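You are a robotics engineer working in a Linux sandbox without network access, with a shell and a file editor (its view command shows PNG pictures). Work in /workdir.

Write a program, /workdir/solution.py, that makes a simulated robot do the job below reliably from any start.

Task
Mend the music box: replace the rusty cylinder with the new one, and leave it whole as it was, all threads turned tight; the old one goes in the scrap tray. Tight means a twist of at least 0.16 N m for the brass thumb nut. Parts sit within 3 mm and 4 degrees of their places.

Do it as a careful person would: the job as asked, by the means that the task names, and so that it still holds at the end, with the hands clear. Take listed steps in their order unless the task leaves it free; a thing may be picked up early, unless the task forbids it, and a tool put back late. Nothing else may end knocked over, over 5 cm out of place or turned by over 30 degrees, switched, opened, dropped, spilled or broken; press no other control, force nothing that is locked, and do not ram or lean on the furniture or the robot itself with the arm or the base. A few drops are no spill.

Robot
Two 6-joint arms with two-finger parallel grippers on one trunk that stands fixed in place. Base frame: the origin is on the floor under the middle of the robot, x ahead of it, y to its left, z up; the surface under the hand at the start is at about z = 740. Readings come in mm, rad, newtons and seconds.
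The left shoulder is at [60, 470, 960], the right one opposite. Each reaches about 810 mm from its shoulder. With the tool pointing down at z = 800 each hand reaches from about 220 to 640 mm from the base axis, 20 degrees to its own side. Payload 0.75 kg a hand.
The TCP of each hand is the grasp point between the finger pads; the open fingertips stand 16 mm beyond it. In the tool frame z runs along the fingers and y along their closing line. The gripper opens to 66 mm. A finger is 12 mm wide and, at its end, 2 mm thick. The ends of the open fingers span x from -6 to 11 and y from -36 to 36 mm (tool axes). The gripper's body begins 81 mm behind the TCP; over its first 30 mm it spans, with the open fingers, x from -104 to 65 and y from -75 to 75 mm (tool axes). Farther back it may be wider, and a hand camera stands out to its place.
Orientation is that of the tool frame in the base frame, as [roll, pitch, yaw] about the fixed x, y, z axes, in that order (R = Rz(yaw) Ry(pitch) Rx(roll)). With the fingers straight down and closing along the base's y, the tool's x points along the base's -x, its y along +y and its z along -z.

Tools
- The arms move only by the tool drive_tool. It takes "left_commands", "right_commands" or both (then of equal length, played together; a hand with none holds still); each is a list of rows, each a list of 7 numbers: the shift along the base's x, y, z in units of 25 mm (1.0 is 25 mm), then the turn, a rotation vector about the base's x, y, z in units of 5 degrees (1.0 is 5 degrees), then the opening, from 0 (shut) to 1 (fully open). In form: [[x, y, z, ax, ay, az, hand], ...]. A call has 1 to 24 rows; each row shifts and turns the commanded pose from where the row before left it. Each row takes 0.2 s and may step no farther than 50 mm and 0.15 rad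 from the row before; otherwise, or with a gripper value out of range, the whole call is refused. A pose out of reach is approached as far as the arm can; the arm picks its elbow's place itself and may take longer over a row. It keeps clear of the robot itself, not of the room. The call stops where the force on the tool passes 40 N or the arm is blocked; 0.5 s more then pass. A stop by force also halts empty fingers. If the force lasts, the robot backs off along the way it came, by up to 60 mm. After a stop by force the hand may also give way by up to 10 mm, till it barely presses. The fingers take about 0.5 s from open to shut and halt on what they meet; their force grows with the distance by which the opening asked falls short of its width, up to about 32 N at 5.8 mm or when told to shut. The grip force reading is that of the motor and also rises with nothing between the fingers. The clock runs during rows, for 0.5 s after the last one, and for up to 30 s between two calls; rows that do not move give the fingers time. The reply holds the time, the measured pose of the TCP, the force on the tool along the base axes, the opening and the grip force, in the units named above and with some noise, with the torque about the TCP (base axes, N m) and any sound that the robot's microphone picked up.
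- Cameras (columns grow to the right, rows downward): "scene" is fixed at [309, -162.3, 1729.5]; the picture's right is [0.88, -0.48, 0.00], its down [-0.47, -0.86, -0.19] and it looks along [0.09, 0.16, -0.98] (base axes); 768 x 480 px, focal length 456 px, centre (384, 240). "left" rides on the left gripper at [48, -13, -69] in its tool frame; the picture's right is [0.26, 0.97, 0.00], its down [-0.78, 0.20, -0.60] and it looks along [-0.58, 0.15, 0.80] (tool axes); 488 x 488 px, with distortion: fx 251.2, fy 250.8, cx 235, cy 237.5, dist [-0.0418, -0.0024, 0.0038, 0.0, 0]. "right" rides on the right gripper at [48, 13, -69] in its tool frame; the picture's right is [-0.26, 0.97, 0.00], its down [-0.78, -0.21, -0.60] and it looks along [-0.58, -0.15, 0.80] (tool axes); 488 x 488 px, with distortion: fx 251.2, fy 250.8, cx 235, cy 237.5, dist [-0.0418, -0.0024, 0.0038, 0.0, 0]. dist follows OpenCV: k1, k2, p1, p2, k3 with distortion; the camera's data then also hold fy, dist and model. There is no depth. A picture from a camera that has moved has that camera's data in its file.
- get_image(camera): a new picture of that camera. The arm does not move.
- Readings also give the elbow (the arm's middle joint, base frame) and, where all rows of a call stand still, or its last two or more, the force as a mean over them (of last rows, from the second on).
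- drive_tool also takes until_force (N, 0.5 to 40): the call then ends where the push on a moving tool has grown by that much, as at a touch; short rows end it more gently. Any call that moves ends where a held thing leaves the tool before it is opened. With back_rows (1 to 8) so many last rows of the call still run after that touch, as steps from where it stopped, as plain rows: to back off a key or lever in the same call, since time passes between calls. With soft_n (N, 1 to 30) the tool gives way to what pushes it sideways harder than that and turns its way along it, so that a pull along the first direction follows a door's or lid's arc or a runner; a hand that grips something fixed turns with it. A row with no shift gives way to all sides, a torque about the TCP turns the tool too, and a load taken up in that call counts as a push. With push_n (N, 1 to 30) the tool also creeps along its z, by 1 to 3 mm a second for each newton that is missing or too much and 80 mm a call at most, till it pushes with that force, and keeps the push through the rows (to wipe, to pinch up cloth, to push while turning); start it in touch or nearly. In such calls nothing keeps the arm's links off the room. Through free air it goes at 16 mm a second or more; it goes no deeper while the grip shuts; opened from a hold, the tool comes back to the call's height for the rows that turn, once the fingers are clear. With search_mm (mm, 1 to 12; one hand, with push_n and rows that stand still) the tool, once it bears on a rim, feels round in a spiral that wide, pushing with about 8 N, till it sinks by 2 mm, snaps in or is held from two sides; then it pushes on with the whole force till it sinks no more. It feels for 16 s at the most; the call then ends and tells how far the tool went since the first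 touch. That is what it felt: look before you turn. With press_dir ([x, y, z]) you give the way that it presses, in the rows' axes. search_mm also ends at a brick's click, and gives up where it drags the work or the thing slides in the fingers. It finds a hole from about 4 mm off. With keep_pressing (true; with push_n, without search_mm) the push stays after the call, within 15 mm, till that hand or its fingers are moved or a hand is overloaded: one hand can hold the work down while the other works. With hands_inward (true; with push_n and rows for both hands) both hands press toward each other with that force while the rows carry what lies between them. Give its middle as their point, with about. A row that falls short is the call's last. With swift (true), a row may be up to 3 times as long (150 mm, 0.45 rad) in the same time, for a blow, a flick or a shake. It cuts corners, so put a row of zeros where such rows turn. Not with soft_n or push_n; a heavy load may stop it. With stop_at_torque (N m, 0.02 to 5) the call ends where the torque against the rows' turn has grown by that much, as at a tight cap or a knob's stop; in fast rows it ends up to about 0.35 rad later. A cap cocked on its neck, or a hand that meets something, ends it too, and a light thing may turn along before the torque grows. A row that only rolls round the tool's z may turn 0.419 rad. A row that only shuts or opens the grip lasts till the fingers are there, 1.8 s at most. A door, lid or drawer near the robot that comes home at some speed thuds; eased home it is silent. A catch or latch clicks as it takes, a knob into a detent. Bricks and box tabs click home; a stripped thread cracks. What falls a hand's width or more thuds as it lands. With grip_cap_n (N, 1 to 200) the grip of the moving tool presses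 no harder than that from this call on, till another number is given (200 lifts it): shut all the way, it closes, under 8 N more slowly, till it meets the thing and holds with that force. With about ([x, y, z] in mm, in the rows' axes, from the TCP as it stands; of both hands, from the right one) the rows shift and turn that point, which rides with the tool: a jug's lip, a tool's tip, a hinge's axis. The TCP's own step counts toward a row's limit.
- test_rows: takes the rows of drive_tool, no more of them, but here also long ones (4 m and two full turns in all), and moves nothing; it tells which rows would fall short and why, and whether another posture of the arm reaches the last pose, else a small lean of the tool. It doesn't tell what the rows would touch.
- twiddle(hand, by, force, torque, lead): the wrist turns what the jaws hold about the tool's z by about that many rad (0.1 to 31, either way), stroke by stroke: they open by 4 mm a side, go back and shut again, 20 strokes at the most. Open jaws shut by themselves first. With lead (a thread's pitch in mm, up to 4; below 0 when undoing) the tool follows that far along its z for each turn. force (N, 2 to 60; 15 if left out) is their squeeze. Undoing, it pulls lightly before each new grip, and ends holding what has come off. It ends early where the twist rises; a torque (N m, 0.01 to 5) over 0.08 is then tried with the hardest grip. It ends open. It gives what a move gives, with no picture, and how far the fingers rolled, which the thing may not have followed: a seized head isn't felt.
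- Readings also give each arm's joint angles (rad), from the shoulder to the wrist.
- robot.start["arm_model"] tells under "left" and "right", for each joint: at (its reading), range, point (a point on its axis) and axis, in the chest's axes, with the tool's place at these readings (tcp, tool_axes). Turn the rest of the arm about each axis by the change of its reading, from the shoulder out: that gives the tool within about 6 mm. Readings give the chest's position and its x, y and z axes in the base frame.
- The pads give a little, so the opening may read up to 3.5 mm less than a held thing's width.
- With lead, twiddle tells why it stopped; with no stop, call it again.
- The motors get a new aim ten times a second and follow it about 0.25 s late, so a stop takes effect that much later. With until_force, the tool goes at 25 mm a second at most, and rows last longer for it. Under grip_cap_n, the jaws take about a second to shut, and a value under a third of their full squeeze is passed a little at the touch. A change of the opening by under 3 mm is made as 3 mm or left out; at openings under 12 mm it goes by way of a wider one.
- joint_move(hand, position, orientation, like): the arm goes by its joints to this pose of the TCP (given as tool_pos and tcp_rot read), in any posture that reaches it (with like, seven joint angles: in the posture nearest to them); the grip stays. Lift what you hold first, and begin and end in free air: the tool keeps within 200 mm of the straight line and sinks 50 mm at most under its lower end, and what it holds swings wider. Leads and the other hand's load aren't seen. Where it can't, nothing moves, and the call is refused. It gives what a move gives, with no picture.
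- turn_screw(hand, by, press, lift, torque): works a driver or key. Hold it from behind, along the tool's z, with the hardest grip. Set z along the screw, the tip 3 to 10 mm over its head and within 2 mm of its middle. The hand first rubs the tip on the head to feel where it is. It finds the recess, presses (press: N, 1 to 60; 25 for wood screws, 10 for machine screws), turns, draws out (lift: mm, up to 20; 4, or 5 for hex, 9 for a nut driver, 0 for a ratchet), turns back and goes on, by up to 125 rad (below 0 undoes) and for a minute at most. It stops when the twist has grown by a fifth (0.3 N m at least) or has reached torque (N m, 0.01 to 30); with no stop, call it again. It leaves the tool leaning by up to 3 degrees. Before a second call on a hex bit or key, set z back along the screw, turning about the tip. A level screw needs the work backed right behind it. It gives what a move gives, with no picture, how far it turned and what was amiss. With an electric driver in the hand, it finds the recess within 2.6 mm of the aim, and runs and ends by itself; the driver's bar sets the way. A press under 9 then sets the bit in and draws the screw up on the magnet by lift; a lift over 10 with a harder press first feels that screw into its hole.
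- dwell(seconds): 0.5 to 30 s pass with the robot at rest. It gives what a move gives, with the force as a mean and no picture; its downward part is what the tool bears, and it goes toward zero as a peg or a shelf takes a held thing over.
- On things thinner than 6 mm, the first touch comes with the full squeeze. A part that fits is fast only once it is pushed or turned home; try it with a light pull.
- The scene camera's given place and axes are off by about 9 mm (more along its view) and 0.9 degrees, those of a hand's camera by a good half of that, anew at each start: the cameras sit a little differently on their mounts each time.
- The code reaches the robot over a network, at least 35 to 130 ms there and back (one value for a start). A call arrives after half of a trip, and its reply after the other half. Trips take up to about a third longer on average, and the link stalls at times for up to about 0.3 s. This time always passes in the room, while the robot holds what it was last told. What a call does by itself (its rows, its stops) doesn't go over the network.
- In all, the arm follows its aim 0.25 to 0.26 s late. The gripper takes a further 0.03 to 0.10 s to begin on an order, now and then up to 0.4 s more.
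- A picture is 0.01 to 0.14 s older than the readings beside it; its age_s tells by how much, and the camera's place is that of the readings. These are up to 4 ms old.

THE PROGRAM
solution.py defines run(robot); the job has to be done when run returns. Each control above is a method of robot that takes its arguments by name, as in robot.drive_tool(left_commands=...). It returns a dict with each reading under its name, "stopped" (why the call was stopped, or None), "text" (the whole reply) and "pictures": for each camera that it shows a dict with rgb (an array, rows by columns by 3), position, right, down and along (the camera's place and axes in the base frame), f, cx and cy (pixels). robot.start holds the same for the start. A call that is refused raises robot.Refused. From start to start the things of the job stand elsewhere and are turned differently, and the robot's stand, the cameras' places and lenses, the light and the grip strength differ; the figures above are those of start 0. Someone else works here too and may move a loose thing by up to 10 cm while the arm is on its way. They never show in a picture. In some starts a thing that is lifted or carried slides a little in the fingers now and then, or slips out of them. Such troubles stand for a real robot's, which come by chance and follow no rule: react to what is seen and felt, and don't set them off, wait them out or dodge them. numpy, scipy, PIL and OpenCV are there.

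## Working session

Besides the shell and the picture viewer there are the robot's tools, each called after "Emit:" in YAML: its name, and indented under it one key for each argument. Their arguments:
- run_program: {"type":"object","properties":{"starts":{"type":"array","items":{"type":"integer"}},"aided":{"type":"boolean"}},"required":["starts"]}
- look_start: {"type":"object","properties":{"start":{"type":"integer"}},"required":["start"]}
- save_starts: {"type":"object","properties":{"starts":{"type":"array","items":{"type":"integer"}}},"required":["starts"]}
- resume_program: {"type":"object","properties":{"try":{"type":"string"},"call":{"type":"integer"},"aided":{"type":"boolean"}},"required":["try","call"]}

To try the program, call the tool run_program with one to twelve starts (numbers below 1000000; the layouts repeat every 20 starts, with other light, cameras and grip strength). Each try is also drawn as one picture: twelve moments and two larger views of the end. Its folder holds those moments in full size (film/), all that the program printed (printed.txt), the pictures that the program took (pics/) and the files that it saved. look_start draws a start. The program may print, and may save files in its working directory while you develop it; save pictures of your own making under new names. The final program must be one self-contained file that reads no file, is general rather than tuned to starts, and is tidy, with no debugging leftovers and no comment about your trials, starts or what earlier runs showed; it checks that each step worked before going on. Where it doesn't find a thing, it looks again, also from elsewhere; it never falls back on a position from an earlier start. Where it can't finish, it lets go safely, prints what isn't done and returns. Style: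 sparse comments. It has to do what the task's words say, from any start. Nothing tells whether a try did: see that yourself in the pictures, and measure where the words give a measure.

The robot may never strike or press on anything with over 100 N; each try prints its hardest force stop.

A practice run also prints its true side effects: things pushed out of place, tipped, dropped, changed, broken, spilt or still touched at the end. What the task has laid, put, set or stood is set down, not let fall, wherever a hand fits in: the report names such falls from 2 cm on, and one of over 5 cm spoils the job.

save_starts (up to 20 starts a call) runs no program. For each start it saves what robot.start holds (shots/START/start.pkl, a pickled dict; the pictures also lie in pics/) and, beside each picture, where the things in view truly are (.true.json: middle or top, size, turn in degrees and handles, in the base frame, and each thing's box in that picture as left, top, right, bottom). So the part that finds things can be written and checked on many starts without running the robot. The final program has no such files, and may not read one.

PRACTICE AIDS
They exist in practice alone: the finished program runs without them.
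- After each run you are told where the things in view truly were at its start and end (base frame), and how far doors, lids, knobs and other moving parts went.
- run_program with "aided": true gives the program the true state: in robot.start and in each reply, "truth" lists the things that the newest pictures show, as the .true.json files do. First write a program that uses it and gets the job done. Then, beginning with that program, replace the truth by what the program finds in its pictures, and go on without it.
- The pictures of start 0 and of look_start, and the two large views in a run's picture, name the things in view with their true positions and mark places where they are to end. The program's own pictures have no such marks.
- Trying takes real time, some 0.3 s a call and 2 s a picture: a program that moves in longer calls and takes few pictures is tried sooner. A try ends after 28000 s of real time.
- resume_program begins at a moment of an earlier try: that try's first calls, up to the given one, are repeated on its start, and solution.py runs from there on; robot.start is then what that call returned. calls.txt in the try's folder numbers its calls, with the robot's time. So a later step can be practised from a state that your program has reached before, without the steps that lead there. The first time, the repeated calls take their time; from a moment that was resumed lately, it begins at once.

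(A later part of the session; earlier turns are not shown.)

Emit:
run_program:
  starts: [456,457,458,459,460,461,462,463,464,465,466,467]
  aided: true

```text
start 456: the program ran to its end; ended at 1324 s after 1068 calls; force stops 0; side effects: none; picture: runs/070_start456/film.png
truly, at the start (base frame, mm): walnut music box case middle [471.0, 39.0, 788.0], turned -107.0 degrees; new cylinder middle [312.0, -207.0, 767.0], turned -92.0 degrees; steel bridge middle [485.0, 45.0, 830.0], turned -107.0 degrees; glazed cover middle [474.0, 49.0, 832.0], turned -107.0 degrees; brass thumb nut middle [509.0, 124.0, 836.0], turned -107.0 degrees; brass thumb nut middle [462.0, -33.0, 836.0], turned -107.0 degrees; rusty cylinder middle [485.0, 45.0, 815.0], turned -107.0 degrees; scrap tray top [476.0, -235.0, 750.0], turned -92.0 degrees; blue craft board middle [401.0, 30.0, 755.0], turned -92.0 degrees; scrap tray middle [476.0, -235.0, 759.0], turned -92.0 degrees; music box leaflet middle [743.0, -83.0, 873.0], turned -91.0 degrees
truly, at the end (base frame, mm): walnut music box case middle [471.0, 40.0, 788.0], turned -107.0 degrees; new cylinder middle [485.0, 46.0, 815.0], turned -107.0 degrees; steel bridge middle [486.0, 46.0, 830.0], turned -107.0 degrees; glazed cover middle [475.0, 49.0, 832.0], turned -107.0 degrees; brass thumb nut middle [509.0, 125.0, 836.0], turned 130.0 degrees; brass thumb nut middle [462.0, -32.0, 836.0], turned 140.0 degrees; rusty cylinder middle [476.0, -234.0, 765.0], turned -92.0 degrees; scrap tray top [476.0, -235.0, 750.0], turned -92.0 degrees; scrap tray middle [476.0, -235.0, 759.0], turned -92.0 degrees; blue craft board middle [401.0, 30.0, 755.0], turned -92.0 degrees
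done 1068 1323.5 cpu 47 MB 208

start 457: the program ran to its end; ended at 1585 s after 1288 calls; force stops 0; side effects: none; picture: runs/070_start457/film.png
truly, at the start (base frame, mm): walnut music box case middle [396.0, 47.0, 788.0], turned -94.0 degrees; new cylinder middle [347.0, -201.0, 760.0], turned -157.0 degrees; steel bridge middle [409.0, 57.0, 830.0], turned -94.0 degrees; glazed cover middle [397.0, 58.0, 832.0], turned -94.0 degrees; brass thumb nut middle [415.0, 139.0, 836.0], turned -94.0 degrees; brass thumb nut middle [403.0, -25.0, 836.0], turned -94.0 degrees; rusty cylinder middle [409.0, 57.0, 815.0], turned -94.0 degrees; scrap tray top [487.0, -232.0, 750.0], turned -89.0 degrees; blue craft board middle [396.0, 28.0, 755.0], turned -89.0 degrees; scrap tray middle [487.0, -232.0, 759.0], turned -89.0 degrees
truly, at the end (base frame, mm): walnut music box case middle [399.0, 47.0, 788.0], turned -94.0 degrees; new cylinder middle [411.0, 56.0, 815.0], turned -94.0 degrees; steel bridge middle [411.0, 57.0, 830.0], turned -94.0 degrees; glazed cover middle [400.0, 56.0, 832.0], turned -94.0 degrees; brass thumb nut middle [418.0, 138.0, 836.0], turned 80.0 degrees; brass thumb nut middle [405.0, -25.0, 836.0], turned 139.0 degrees; rusty cylinder middle [486.0, -232.0, 765.0], turned -89.0 degrees; scrap tray top [488.0, -232.0, 750.0], turned -89.0 degrees; scrap tray middle [488.0, -232.0, 759.0], turned -89.0 degrees; blue craft board middle [397.0, 27.0, 755.0], turned -89.0 degrees
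! mishap in on0 Failed('a thumb nut does not take on its thread') call 794
done 1288 1584.5 cpu 50 MB 208

start 458: the program ran to its end; ended at 1303 s after 1070 calls; force stops 0; side effects: none; picture: runs/070_start458/film.png
truly, at the start (base frame, mm): walnut music box case middle [474.0, 114.0, 788.0], turned -132.0 degrees; new cylinder middle [372.0, -260.0, 767.0], turned -90.0 degrees; steel bridge middle [489.0, 113.0, 830.0], turned -132.0 degrees; glazed cover middle [481.0, 121.0, 832.0], turned -132.0 degrees; brass thumb nut middle [544.0, 175.0, 836.0], turned -132.0 degrees; brass thumb nut middle [435.0, 52.0, 836.0], turned -132.0 degrees; rusty cylinder middle [489.0, 114.0, 815.0], turned -132.0 degrees; scrap tray top [531.0, -241.0, 750.0], turned -118.0 degrees; blue craft board middle [451.0, -20.0, 755.0], turned -90.0 degrees; scrap tray middle [531.0, -241.0, 759.0], turned -118.0 degrees
truly, at the end (base frame, mm): walnut music box case middle [475.0, 115.0, 788.0], turned -132.0 degrees; new cylinder middle [491.0, 115.0, 815.0], turned -132.0 degrees; steel bridge middle [491.0, 115.0, 830.0], turned -132.0 degrees; glazed cover middle [483.0, 123.0, 832.0], turned -132.0 degrees; brass thumb nut middle [546.0, 176.0, 836.0], turned 117.0 degrees; brass thumb nut middle [437.0, 54.0, 836.0], turned 94.0 degrees; rusty cylinder middle [530.0, -240.0, 765.0], turned -119.0 degrees; scrap tray top [531.0, -241.0, 750.0], turned -118.0 degrees; scrap tray middle [531.0, -241.0, 759.0], turned -118.0 degrees; blue craft board middle [451.0, -20.0, 755.0], turned -90.0 degrees
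done 1070 1303.1 cpu 43 MB 208

start 459: the program ran to its end; ended at 568 s after 416 calls; force stops 0; side effects: none; picture: runs/070_start459/film.png
truly, at the start (base frame, mm): walnut music box case middle [487.0, 146.0, 788.0], turned -94.0 degrees; new cylinder middle [334.0, -258.0, 767.0], turned -89.0 degrees; steel bridge middle [500.0, 156.0, 830.0], turned -94.0 degrees; glazed cover middle [488.0, 157.0, 832.0], turned -94.0 degrees; brass thumb nut middle [505.0, 238.0, 836.0], turned -94.0 degrees; brass thumb nut middle [494.0, 74.0, 836.0], turned -94.0 degrees; rusty cylinder middle [500.0, 156.0, 815.0], turned -94.0 degrees; scrap tray top [500.0, -278.0, 750.0], turned -89.0 degrees; blue craft board middle [411.0, -17.0, 755.0], turned -89.0 degrees; scrap tray middle [500.0, -278.0, 759.0], turned -89.0 degrees; music box leaflet middle [753.0, -19.0, 873.0], turned -99.0 degrees
truly, at the end (base frame, mm): walnut music box case middle [428.0, 211.0, 788.0], turned -93.0 degrees; new cylinder middle [334.0, -258.0, 767.0], turned -89.0 degrees; steel bridge middle [344.0, 207.0, 758.0], turned -90.0 degrees; glazed cover middle [426.0, 496.0, 787.0], turned -2.0 degrees; brass thumb nut middle [305.0, 305.0, 759.0], turned 65.0 degrees; rusty cylinder middle [441.0, 220.0, 815.0], turned -94.0 degrees; scrap tray top [499.0, -277.0, 750.0], turned -89.0 degrees; scrap tray middle [499.0, -277.0, 759.0], turned -89.0 degrees; blue craft board middle [411.0, -17.0, 755.0], turned -89.0 degrees
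! mishap in bridge Failed('the bridge has slipped from the fingers') call 403
! mishap in bridge Failed('the left hand does not get round the bridge') call 415
! mishap in bridge Failed('the left hand does not get round the bridge') call 415
! mishap in bridge Failed('the left hand does not get round the bridge') call 415
! mishap in bridge Failed('the left hand does not get round the bridge') call 415
! mishap in bridge Failed('the left hand does not get round the bridge') call 415
FAILED in bridge Failed('the left hand does not get round the bridge') call 415

start 460: the program ran to its end; ended at 1263 s after 1030 calls; force stops 0; side effects: none; picture: runs/070_start460/film.png
truly, at the start (base frame, mm): walnut music box case middle [416.0, 78.0, 788.0], turned -99.0 degrees; new cylinder middle [311.0, -214.0, 767.0], turned -90.0 degrees; steel bridge middle [429.0, 86.0, 830.0], turned -99.0 degrees; glazed cover middle [417.0, 88.0, 832.0], turned -99.0 degrees; brass thumb nut middle [443.0, 167.0, 836.0], turned -99.0 degrees; brass thumb nut middle [416.0, 5.0, 836.0], turned -99.0 degrees; rusty cylinder middle [429.0, 86.0, 815.0], turned -99.0 degrees; scrap tray top [476.0, -235.0, 750.0], turned -90.0 degrees; blue craft board middle [389.0, 26.0, 755.0], turned -90.0 degrees; scrap tray middle [476.0, -235.0, 759.0], turned -90.0 degrees; music box leaflet middle [746.0, 138.0, 873.0], turned -74.0 degrees
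truly, at the end (base frame, mm): walnut music box case middle [417.0, 78.0, 788.0], turned -100.0 degrees; new cylinder middle [430.0, 87.0, 815.0], turned -100.0 degrees; steel bridge middle [429.0, 87.0, 830.0], turned -100.0 degrees; glazed cover middle [418.0, 88.0, 832.0], turned -99.0 degrees; brass thumb nut middle [444.0, 168.0, 836.0], turned 127.0 degrees; brass thumb nut middle [417.0, 6.0, 836.0], turned 138.0 degrees; rusty cylinder middle [474.0, -235.0, 765.0], turned 90.0 degrees; scrap tray top [476.0, -235.0, 750.0], turned -90.0 degrees; scrap tray middle [476.0, -235.0, 759.0], turned -90.0 degrees; blue craft board middle [389.0, 27.0, 755.0], turned -90.0 degrees; keepsake box middle [595.0, -550.0, 764.0], turned -90.0 degrees
done 1030 1262.5 cpu 43 MB 208

start 461: the program ran to its end; ended at 1250 s after 1062 calls; force stops 0; side effects: none; picture: runs/070_start461/film.png
truly, at the start (base frame, mm): walnut music box case middle [409.0, 55.0, 788.0], turned -76.0 degrees; new cylinder middle [342.0, -181.0, 760.0], turned 147.0 degrees; steel bridge middle [418.0, 68.0, 830.0], turned -76.0 degrees; glazed cover middle [407.0, 65.0, 832.0], turned -76.0 degrees; brass thumb nut middle [399.0, 147.0, 836.0], turned -76.0 degrees; brass thumb nut middle [438.0, -12.0, 836.0], turned -76.0 degrees; rusty cylinder middle [418.0, 68.0, 815.0], turned -76.0 degrees; scrap tray top [483.0, -210.0, 750.0], turned -92.0 degrees; scrap tray middle [483.0, -210.0, 759.0], turned -92.0 degrees; blue craft board middle [407.0, 55.0, 755.0], turned -92.0 degrees; music box leaflet middle [725.0, 38.0, 873.0], turned -87.0 degrees
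truly, at the end (base frame, mm): walnut music box case middle [410.0, 56.0, 788.0], turned -76.0 degrees; new cylinder middle [418.0, 69.0, 815.0], turned -76.0 degrees; steel bridge middle [419.0, 69.0, 830.0], turned -76.0 degrees; glazed cover middle [407.0, 67.0, 832.0], turned -76.0 degrees; brass thumb nut middle [399.0, 149.0, 836.0], turned 158.0 degrees; brass thumb nut middle [438.0, -11.0, 836.0], turned 171.0 degrees; rusty cylinder middle [482.0, -209.0, 765.0], turned -92.0 degrees; scrap tray top [483.0, -209.0, 750.0], turned -92.0 degrees; scrap tray middle [483.0, -209.0, 759.0], turned -92.0 degrees; blue craft board middle [407.0, 55.0, 755.0], turned -92.0 degrees
done 1062 1249.6 cpu 50 MB 201

start 462: the program ran to its end; ended at 1326 s after 1121 calls; force stops 0; side effects: none; picture: runs/070_start462/film.png
truly, at the start (base frame, mm): walnut music box case middle [450.0, 35.0, 788.0], turned -86.0 degrees; new cylinder middle [313.0, -199.0, 760.0], turned 167.0 degrees; steel bridge middle [461.0, 46.0, 830.0], turned -86.0 degrees; glazed cover middle [450.0, 45.0, 832.0], turned -86.0 degrees; brass thumb nut middle [456.0, 128.0, 836.0], turned -86.0 degrees; brass thumb nut middle [467.0, -36.0, 836.0], turned -86.0 degrees; rusty cylinder middle [461.0, 46.0, 815.0], turned -86.0 degrees; scrap tray top [444.0, -223.0, 750.0], turned -90.0 degrees; blue craft board middle [361.0, 40.0, 755.0], turned -90.0 degrees; scrap tray middle [444.0, -223.0, 759.0], turned -90.0 degrees; music box leaflet middle [667.0, -32.0, 873.0], turned -88.0 degrees
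truly, at the end (base frame, mm): walnut music box case middle [449.0, 36.0, 788.0], turned -85.0 degrees; new cylinder middle [460.0, 48.0, 815.0], turned -85.0 degrees; steel bridge middle [460.0, 47.0, 830.0], turned -85.0 degrees; glazed cover middle [449.0, 46.0, 832.0], turned -85.0 degrees; brass thumb nut middle [454.0, 129.0, 836.0], turned 146.0 degrees; brass thumb nut middle [467.0, -34.0, 836.0], turned 166.0 degrees; rusty cylinder middle [444.0, -224.0, 765.0], turned 89.0 degrees; scrap tray top [444.0, -223.0, 750.0], turned -90.0 degrees; scrap tray middle [444.0, -223.0, 759.0], turned -90.0 degrees; blue craft board middle [361.0, 40.0, 755.0], turned -90.0 degrees; keepsake box middle [545.0, -550.0, 764.0], turned -90.0 degrees
done 1121 1326.2 cpu 62 MB 208

start 463: the program ran to its end; ended at 1200 s after 1028 calls; force stops 0; side effects: none; picture: runs/070_start463/film.png
truly, at the start (base frame, mm): walnut music box case middle [434.0, 101.0, 788.0], turned -52.0 degrees; new cylinder middle [332.0, -156.0, 767.0], turned -89.0 degrees; steel bridge middle [437.0, 117.0, 830.0], turned -52.0 degrees; glazed cover middle [428.0, 109.0, 832.0], turned -52.0 degrees; brass thumb nut middle [386.0, 181.0, 836.0], turned -52.0 degrees; brass thumb nut middle [488.0, 52.0, 836.0], turned -52.0 degrees; rusty cylinder middle [437.0, 117.0, 815.0], turned -52.0 degrees; scrap tray top [498.0, -174.0, 750.0], turned -89.0 degrees; blue craft board middle [407.0, 85.0, 755.0], turned -89.0 degrees; scrap tray middle [498.0, -174.0, 759.0], turned -89.0 degrees
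truly, at the end (base frame, mm): walnut music box case middle [435.0, 101.0, 788.0], turned -52.0 degrees; new cylinder middle [438.0, 117.0, 815.0], turned -52.0 degrees; steel bridge middle [438.0, 116.0, 830.0], turned -52.0 degrees; glazed cover middle [430.0, 109.0, 832.0], turned -52.0 degrees; brass thumb nut middle [387.0, 181.0, 836.0], turned 179.0 degrees; brass thumb nut middle [489.0, 52.0, 836.0], turned 172.0 degrees; rusty cylinder middle [497.0, -173.0, 765.0], turned -89.0 degrees; scrap tray top [498.0, -174.0, 750.0], turned -89.0 degrees; scrap tray middle [498.0, -174.0, 759.0], turned -89.0 degrees; blue craft board middle [407.0, 86.0, 755.0], turned -89.0 degrees; keepsake box middle [595.0, -500.0, 764.0], turned -90.0 degrees
done 1028 1199.7 cpu 42 MB 208

start 464: the program ran to its end; ended at 1137 s after 907 calls; force stops 0; side effects: none; picture: runs/070_start464/film.png
truly, at the start (base frame, mm): walnut music box case middle [446.0, 239.0, 788.0], turned -47.0 degrees; new cylinder middle [345.0, -46.0, 760.0], turned 13.0 degrees; steel bridge middle [447.0, 255.0, 830.0], turned -47.0 degrees; glazed cover middle [438.0, 246.0, 832.0], turned -47.0 degrees; brass thumb nut middle [392.0, 315.0, 836.0], turned -47.0 degrees; brass thumb nut middle [503.0, 194.0, 836.0], turned -47.0 degrees; rusty cylinder middle [447.0, 255.0, 815.0], turned -47.0 degrees; scrap tray top [480.0, -95.0, 750.0], turned -91.0 degrees; blue craft board middle [401.0, 169.0, 755.0], turned -91.0 degrees; scrap tray middle [480.0, -95.0, 759.0], turned -91.0 degrees
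truly, at the end (base frame, mm): walnut music box case middle [445.0, 239.0, 788.0], turned -47.0 degrees; new cylinder middle [446.0, 255.0, 815.0], turned -47.0 degrees; steel bridge middle [447.0, 254.0, 830.0], turned -47.0 degrees; glazed cover middle [438.0, 247.0, 832.0], turned -47.0 degrees; brass thumb nut middle [391.0, 315.0, 836.0], turned -162.0 degrees; brass thumb nut middle [502.0, 195.0, 836.0], turned -175.0 degrees; blue craft board middle [402.0, 169.0, 755.0], turned -91.0 degrees; scrap tray middle [480.0, -95.0, 759.0], turned -91.0 degrees; keepsake box middle [595.0, -450.0, 764.0], turned -90.0 degrees
done 907 1137.2 cpu 39 MB 207

start 465: the program ran to its end; ended at 1241 s after 978 calls; force stops 0; side effects: none; picture: runs/070_start465/film.png
truly, at the start (base frame, mm): walnut music box case middle [395.0, 128.0, 788.0], turned -85.0 degrees; new cylinder middle [319.0, -145.0, 760.0], turned 133.0 degrees; steel bridge middle [406.0, 139.0, 830.0], turned -85.0 degrees; glazed cover middle [394.0, 138.0, 832.0], turned -85.0 degrees; brass thumb nut middle [400.0, 221.0, 836.0], turned -85.0 degrees; brass thumb nut middle [413.0, 58.0, 836.0], turned -85.0 degrees; rusty cylinder middle [406.0, 139.0, 815.0], turned -85.0 degrees; scrap tray top [449.0, -162.0, 750.0], turned -88.0 degrees; scrap tray middle [449.0, -162.0, 759.0], turned -88.0 degrees; blue craft board middle [353.0, 96.0, 755.0], turned -88.0 degrees; music box leaflet middle [692.0, 96.0, 873.0], turned -86.0 degrees
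truly, at the end (base frame, mm): walnut music box case middle [392.0, 128.0, 788.0], turned -85.0 degrees; new cylinder middle [404.0, 140.0, 815.0], turned -85.0 degrees; steel bridge middle [403.0, 140.0, 830.0], turned -86.0 degrees; glazed cover middle [392.0, 139.0, 832.0], turned -85.0 degrees; brass thumb nut middle [396.0, 222.0, 836.0], turned 152.0 degrees; brass thumb nut middle [410.0, 58.0, 836.0], turned 137.0 degrees; rusty cylinder middle [450.0, -161.0, 765.0], turned -88.0 degrees; scrap tray top [450.0, -162.0, 750.0], turned -88.0 degrees; scrap tray middle [450.0, -162.0, 759.0], turned -88.0 degrees; blue craft board middle [354.0, 96.0, 755.0], turned -88.0 degrees; keepsake box middle [545.0, -500.0, 764.0], turned -90.0 degrees
! mishap in new Failed('the new cylinder has slipped from the fingers') call 505
done 978 1240.9 cpu 52 MB 207

start 466: the program ran to its end; ended at 1231 s after 1050 calls; force stops 0; side effects: none; picture: runs/070_start466/film.png
truly, at the start (base frame, mm): walnut music box case middle [452.0, 112.0, 788.0], turned -45.0 degrees; new cylinder middle [348.0, -296.0, 760.0], turned -22.0 degrees; steel bridge middle [453.0, 128.0, 830.0], turned -45.0 degrees; glazed cover middle [444.0, 120.0, 832.0], turned -45.0 degrees; brass thumb nut middle [395.0, 186.0, 836.0], turned -45.0 degrees; brass thumb nut middle [510.0, 70.0, 836.0], turned -45.0 degrees; rusty cylinder middle [453.0, 128.0, 815.0], turned -45.0 degrees; scrap tray top [488.0, -310.0, 750.0], turned -91.0 degrees; blue craft board middle [410.0, -46.0, 755.0], turned -91.0 degrees; scrap tray middle [488.0, -310.0, 759.0], turned -91.0 degrees
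truly, at the end (base frame, mm): walnut music box case middle [452.0, 113.0, 788.0], turned -46.0 degrees; new cylinder middle [454.0, 129.0, 815.0], turned -46.0 degrees; steel bridge middle [454.0, 129.0, 830.0], turned -46.0 degrees; glazed cover middle [446.0, 121.0, 832.0], turned -46.0 degrees; brass thumb nut middle [397.0, 188.0, 836.0], turned -156.0 degrees; brass thumb nut middle [511.0, 70.0, 836.0], turned -163.0 degrees; rusty cylinder middle [487.0, -309.0, 765.0], turned -91.0 degrees; scrap tray top [488.0, -310.0, 750.0], turned -91.0 degrees; scrap tray middle [488.0, -310.0, 759.0], turned -91.0 degrees; blue craft board middle [410.0, -46.0, 755.0], turned -91.0 degrees
done 1050 1231.2 cpu 41 MB 208

start 467: the program ran to its end; ended at 1265 s after 1019 calls; force stops 0; side effects: none; picture: runs/070_start467/film.png
truly, at the start (base frame, mm): walnut music box case middle [425.0, 127.0, 788.0], turned -119.0 degrees; new cylinder middle [349.0, -260.0, 760.0], turned 134.0 degrees; steel bridge middle [440.0, 130.0, 830.0], turned -119.0 degrees; glazed cover middle [430.0, 136.0, 832.0], turned -119.0 degrees; brass thumb nut middle [480.0, 202.0, 836.0], turned -119.0 degrees; brass thumb nut middle [401.0, 58.0, 836.0], turned -119.0 degrees; rusty cylinder middle [440.0, 130.0, 815.0], turned -119.0 degrees; scrap tray top [491.0, -281.0, 750.0], turned -91.0 degrees; blue craft board middle [411.0, -17.0, 755.0], turned -91.0 degrees; scrap tray middle [491.0, -281.0, 759.0], turned -91.0 degrees; music box leaflet middle [740.0, 18.0, 873.0], turned -91.0 degrees
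truly, at the end (base frame, mm): walnut music box case middle [426.0, 128.0, 788.0], turned -119.0 degrees; new cylinder middle [441.0, 131.0, 815.0], turned -119.0 degrees; steel bridge middle [441.0, 131.0, 830.0], turned -119.0 degrees; glazed cover middle [431.0, 137.0, 832.0], turned -119.0 degrees; brass thumb nut middle [481.0, 203.0, 836.0], turned -20.0 degrees; brass thumb nut middle [402.0, 60.0, 836.0], turned 112.0 degrees; rusty cylinder middle [492.0, -280.0, 765.0], turned -92.0 degrees; scrap tray top [491.0, -281.0, 750.0], turned -91.0 degrees; scrap tray middle [491.0, -281.0, 759.0], turned -91.0 degrees; blue craft board middle [411.0, -17.0, 755.0], turned -91.0 degrees
done 1019 1265.3 cpu 42 MB 208
```

```bash
cd /workdir && python3 digest.py 070_start459 070_start457 070_start464 && grep -n "c39[0-9] \|c40[0-9] \|c41[0-9] " -A2 runs/070_start459/log.txt | cut -c1-170 | head -120
```

```text
===== 070_start459
survey 40 FIND ex n341 0.64 t0  FIND ex n864 0.44 t0  FIND ex n1204 0.65 t0  | open 70 R | slid 118 R | nut0 237 R h0.6 h1.7 h2.7 h3.7 h4.5 h5.7 h6.4 h6.9 | nut1 386 R h0.5 h1.7 h2.7 h3.6 h4.4 h5.4 h6.3 h6.9 | mishap1 403 R STOP c403 in row 6 (left hand): the held thing left the tool; the commanded pos ! mishap in bridge Failed('the bridge has slipped from the fingers') call 403 | mishap2 415 FIND ex n1041 0.60 t180 ! found bridge [-63.48 234.35 757.65] tilt 180 R ! mishap in bridge Failed('the left hand does not get round the bridge') call 415 | mishap3 415 R ! mishap in bridge Failed('the left hand does not get round the bridge') call 415 | mishap4 415 R ! mishap in bridge Failed('the left hand does not get round the bridge') call 415 | mishap5 415 R ! mishap in bridge Failed('the left hand does not get round the bridge') call 415 |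 mishap6 415 R ! mishap in bridge Failed('the left hand does not get round the bridge') call 415 | fail 415 FAILED in bridge Failed('the left hand does not get round the bridge') call 415 | 
===== 070_start457
survey 40 FIND ex n352 0.65 t0  FIND ex n951 0.45 t1  FIND ex n1151 0.57 t0  | open 74 R | slid 133 R | nut0 252 R h0.4 h1.6 h2.6 h3.6 h4.2 h5.3 h6.4 h6.7 | nut1 403 R h0.6 h1.3 h2.4 h3.5 h4.2 h5.4 h6.1 h6.6 left-1.9 | bridge 437 R left-2.9 | scrap 507 R [v71 rusty cy s4 0.21 3 5 0 0 0 -2] [v71 rusty cy s14 0.55 3 10 0 0 -0 -1] R | new 589 R R left-1.6 | bridge2 698 R left8.2 left8.5 left8.7 left7.5 left7.5 left-4.6 | mishap1 794 R ! mishap in on0 Failed('a thumb nut does not take on its thread') call 794 | on0 994 left-2.3 R h6.2 h5.4 h4.6 h3.9 h3.2 h2.2 left-1.6 h1.5 h1.1 tw0.210 g28.0 h1.0 tw0.255 g28.2 | on1 1165 R left-1.7 h5.8 h5.1 h4.4 h3.5 h2.7 h1.9 h1.1 h0.7 tw0.255 g27.8 | back 1220 R | cover 1287 R [v156 cover s14 0.51 20 1 0 0 0 -0] left3.1 | end 1288  | 
===== 070_start464
survey 40 FIND ex n339 0.64 t0  FIND ex n979 0.43 t1  FIND ex n1188 0.55 t0  | open 72 R | slid 72  | nut0 197 R h-0.1 h1.5 h2.5 h3.1 h4.1 h5.2 h6.2 h6.7 | nut1 351 R h-0.0 h1.0 h2.1 h2.9 h3.7 h4.5 h5.6 left-1.8 h6.5 | bridge 384 R | scrap 444 R [v50 rusty cy s4 0.19 -0 -3 0 -0 -0 -1] [v50 rusty cy s14 0.48 0 14 0 0 0 -2] R [v56 rusty cy s4 0.60 8 1 0 -0 0 -1] | new 496 R left-2.9 [v59 new cyli s2 0.21 -1 -0 -0 0 -0 0] [v59 new cyli s8 0.21 -1 -0 -0 0 -0 0] | bridge2 537 R | on0 684 R h5.7 h5.1 h4.1 h3.5 h2.4 h1.4 h0.3 h0.4 tw0.262 g33.0 | on1 854 R h5.8 h5.2 h4.3 h3.5 h2.7 h1.9 h1.0 h0.8 tw0.233 g32.9 | back 854  | cover 906 R [v98 cover s2 0.53 -0 0 -7 0 0 1] left2.3 | end 907  | 
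669:  c390 t509 l n5 p   33.5  247.9  871.6 tilt 0.2 q5 -1.05 op 30.6 F  -0.6   0.6   0.8 Tz -0.03 
670-  look v56 grid 2832 0.98 [-0.44  0.02 -0.02  0.05 -0.03  0.04]
671-   fit v56 case     s2.0 share 0.63 n 358 d  -0.0  -0.0   0.0 |   0.0   0.0   0.1
672:  c392 t511 l n6 p   31.9  246.4  859.4 tilt 0.2 q5 -1.04 op 30.6 F   1.1  -0.4   1.1 Tz -0.07 
673- > creep l [ 33.5 246.5 846.5]    
674:  c393 t512 l n1 p   32.2  246.3  856.3 tilt 0.4 q5 -1.04 op 30.6 F  -0.5   0.0   1.6 Tz -0.06 
675:  c394 t513 l n1 p   32.8  245.6  854.0 tilt 0.3 q5 -1.04 op 30.6 F   0.9   0.0   0.7 Tz -0.01 
676:  c395 t514 l n1 p   33.0  245.4  851.3 tilt 0.2 q5 -1.04 op 30.6 F   0.8   0.0   1.0 Tz -0.03 
677:  c396 t515 l n1 p   33.1  245.4  849.8 tilt 0.2 q5 -1.04 op 30.6 F   0.5  -1.2   1.7 Tz -0.01 
678:  c397 t516 l n1 p   33.7  246.5  849.0 tilt 0.3 q5 -1.04 op 30.6 F   0.7  -0.1   1.0 Tz -0.07 
679:  c398 t516 l n1 p   32.7  247.1  847.3 tilt 0.2 q5 -1.04 op 30.6 F   1.0  -0.9   1.3 Tz  0.00 
680- < creep left 0.8
681:  c399 t517 l n1 p   32.7  247.3  847.1 tilt 0.2 q5 -1.05 op 11.4 F  -1.6   0.7   5.6 Tz -0.03 
682-  look v57 grid 2389 0.98 [-0.3  -0.24 -0.02 -0.   -0.09 -0.01]
683-   fit v57 bridge   s2.0 share 0.44 n 208 d  -0.0  -0.1  -0.8 |  -0.5   0.0   0.0
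--
686:  c401 t520 l n8 p   33.4  246.5  860.3 tilt 0.3 q5 -1.04 op 11.4 F   1.3   0.4  -3.5 Tz  0.02 
687:  c402 t521 l n2 p   33.7  247.0  876.8 tilt 0.1 q5 -1.05 op 11.4 F   0.4  -0.4  -4.0 Tz  0.05 
688- > put l bridge [-122.  284.  746.]
689- > travel l [-122.2  284.6  800.8]
690:  c403 t527 l n11 p  -48.4  267.3  881.1 tilt 0.1 q5 -0.77 op 0.0 F   1.1   0.6   0.1 Tz -0.01 stopped in row 6 (left hand): the held thing left the tool; the command
691-Traceback (most recent call last):
692-  File "/workdir/dev.py", line 120, in g
--
718:  c404 t528 l n1 p  -48.4  267.3  881.0 tilt 0.1 q5 -0.77 op 30.0 F   0.2  -0.3   0.0 Tz -0.02 
719:  c405 t529 l n5 p  -48.0  268.5  914.8 tilt 0.0 q5 -0.77 op 30.0 F   0.3  -0.3  -2.2 Tz  0.02 
720:  c406 t530 l n2 p  -48.6  268.8  939.3 tilt 0.0 q5 -0.77 op 66.0 F   0.2  -0.5  -2.5 Tz  0.02 
721- > find l bridge  
722- > travel l [-23.4 262.5 949.2]
723:  c407 t533 l n9 p  -23.3  261.3  948.0 tilt 11.3 q5 -0.03 op 66.0 F  -2.2   1.8  -0.7 Tz  0.06 
724-  look v58 grid 3079 0.98 [ 0.53  0.14  0.09  0.01  0.07 -0.  ]
725-   fit v58 bridge   s5.0 share 0.25 n 439 d  -5.6   0.2   0.0 |   0.0   0.0   3.5
--
754:  c409 t539 l n6 p  -36.3  224.9  860.1 tilt 11.8 q5 -0.01 op 66.0 F   0.7   0.1   1.3 Tz  0.01 
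755-  look v59 grid 4264 0.95 [0.18 0.17 0.12 0.04 0.06 0.  ]
756-   fit v59 bridge   s5.0 share 0.68 n 335 d   0.3  -1.8   0.0 |   0.0   0.0   1.2
--
782:  c411 t544 l n12 p  -90.1  238.4  863.7 tilt 16.1 q5  1.53 op 66.0 F   1.9  -0.7  -2.3 Tz  0.05 
783-  look v60 grid 2802 0.93 [ 0.3   0.3  -0.35  0.05 -0.   -0.04]
784-   fit v60 bridge   s5.0 share 0.63 n 735 d  -2.1  -2.3   0.0 |   0.0   0.0   1.2
--
807:  c413 t553 l n24 p  -48.0  252.1  861.8 tilt 11.8 q5 -1.12 op 66.0 F  -2.1   1.5   0.2 Tz -0.01 
808:  c414 t554 l n5 p  -40.2  251.5  863.3 tilt 16.1 q5 -1.53 op 66.0 F   0.3   0.2   1.4 Tz -0.06 
809-  look v61 grid 2448 0.97 [-0.07  0.   -0.04 -0.05 -0.06  0.07]
810-   fit v61 bridge   s5.0 share 0.60 n 1041 d  -2.1  -2.0   0.0 |   0.0  -0.0   1.1
--
1020:  c416 t568 l n22 p -107.2  362.4  998.8 tilt 0.3 q5  0.54 op 66.0 F  -0.1  -0.3  -2.9 Tz  0.01 
```

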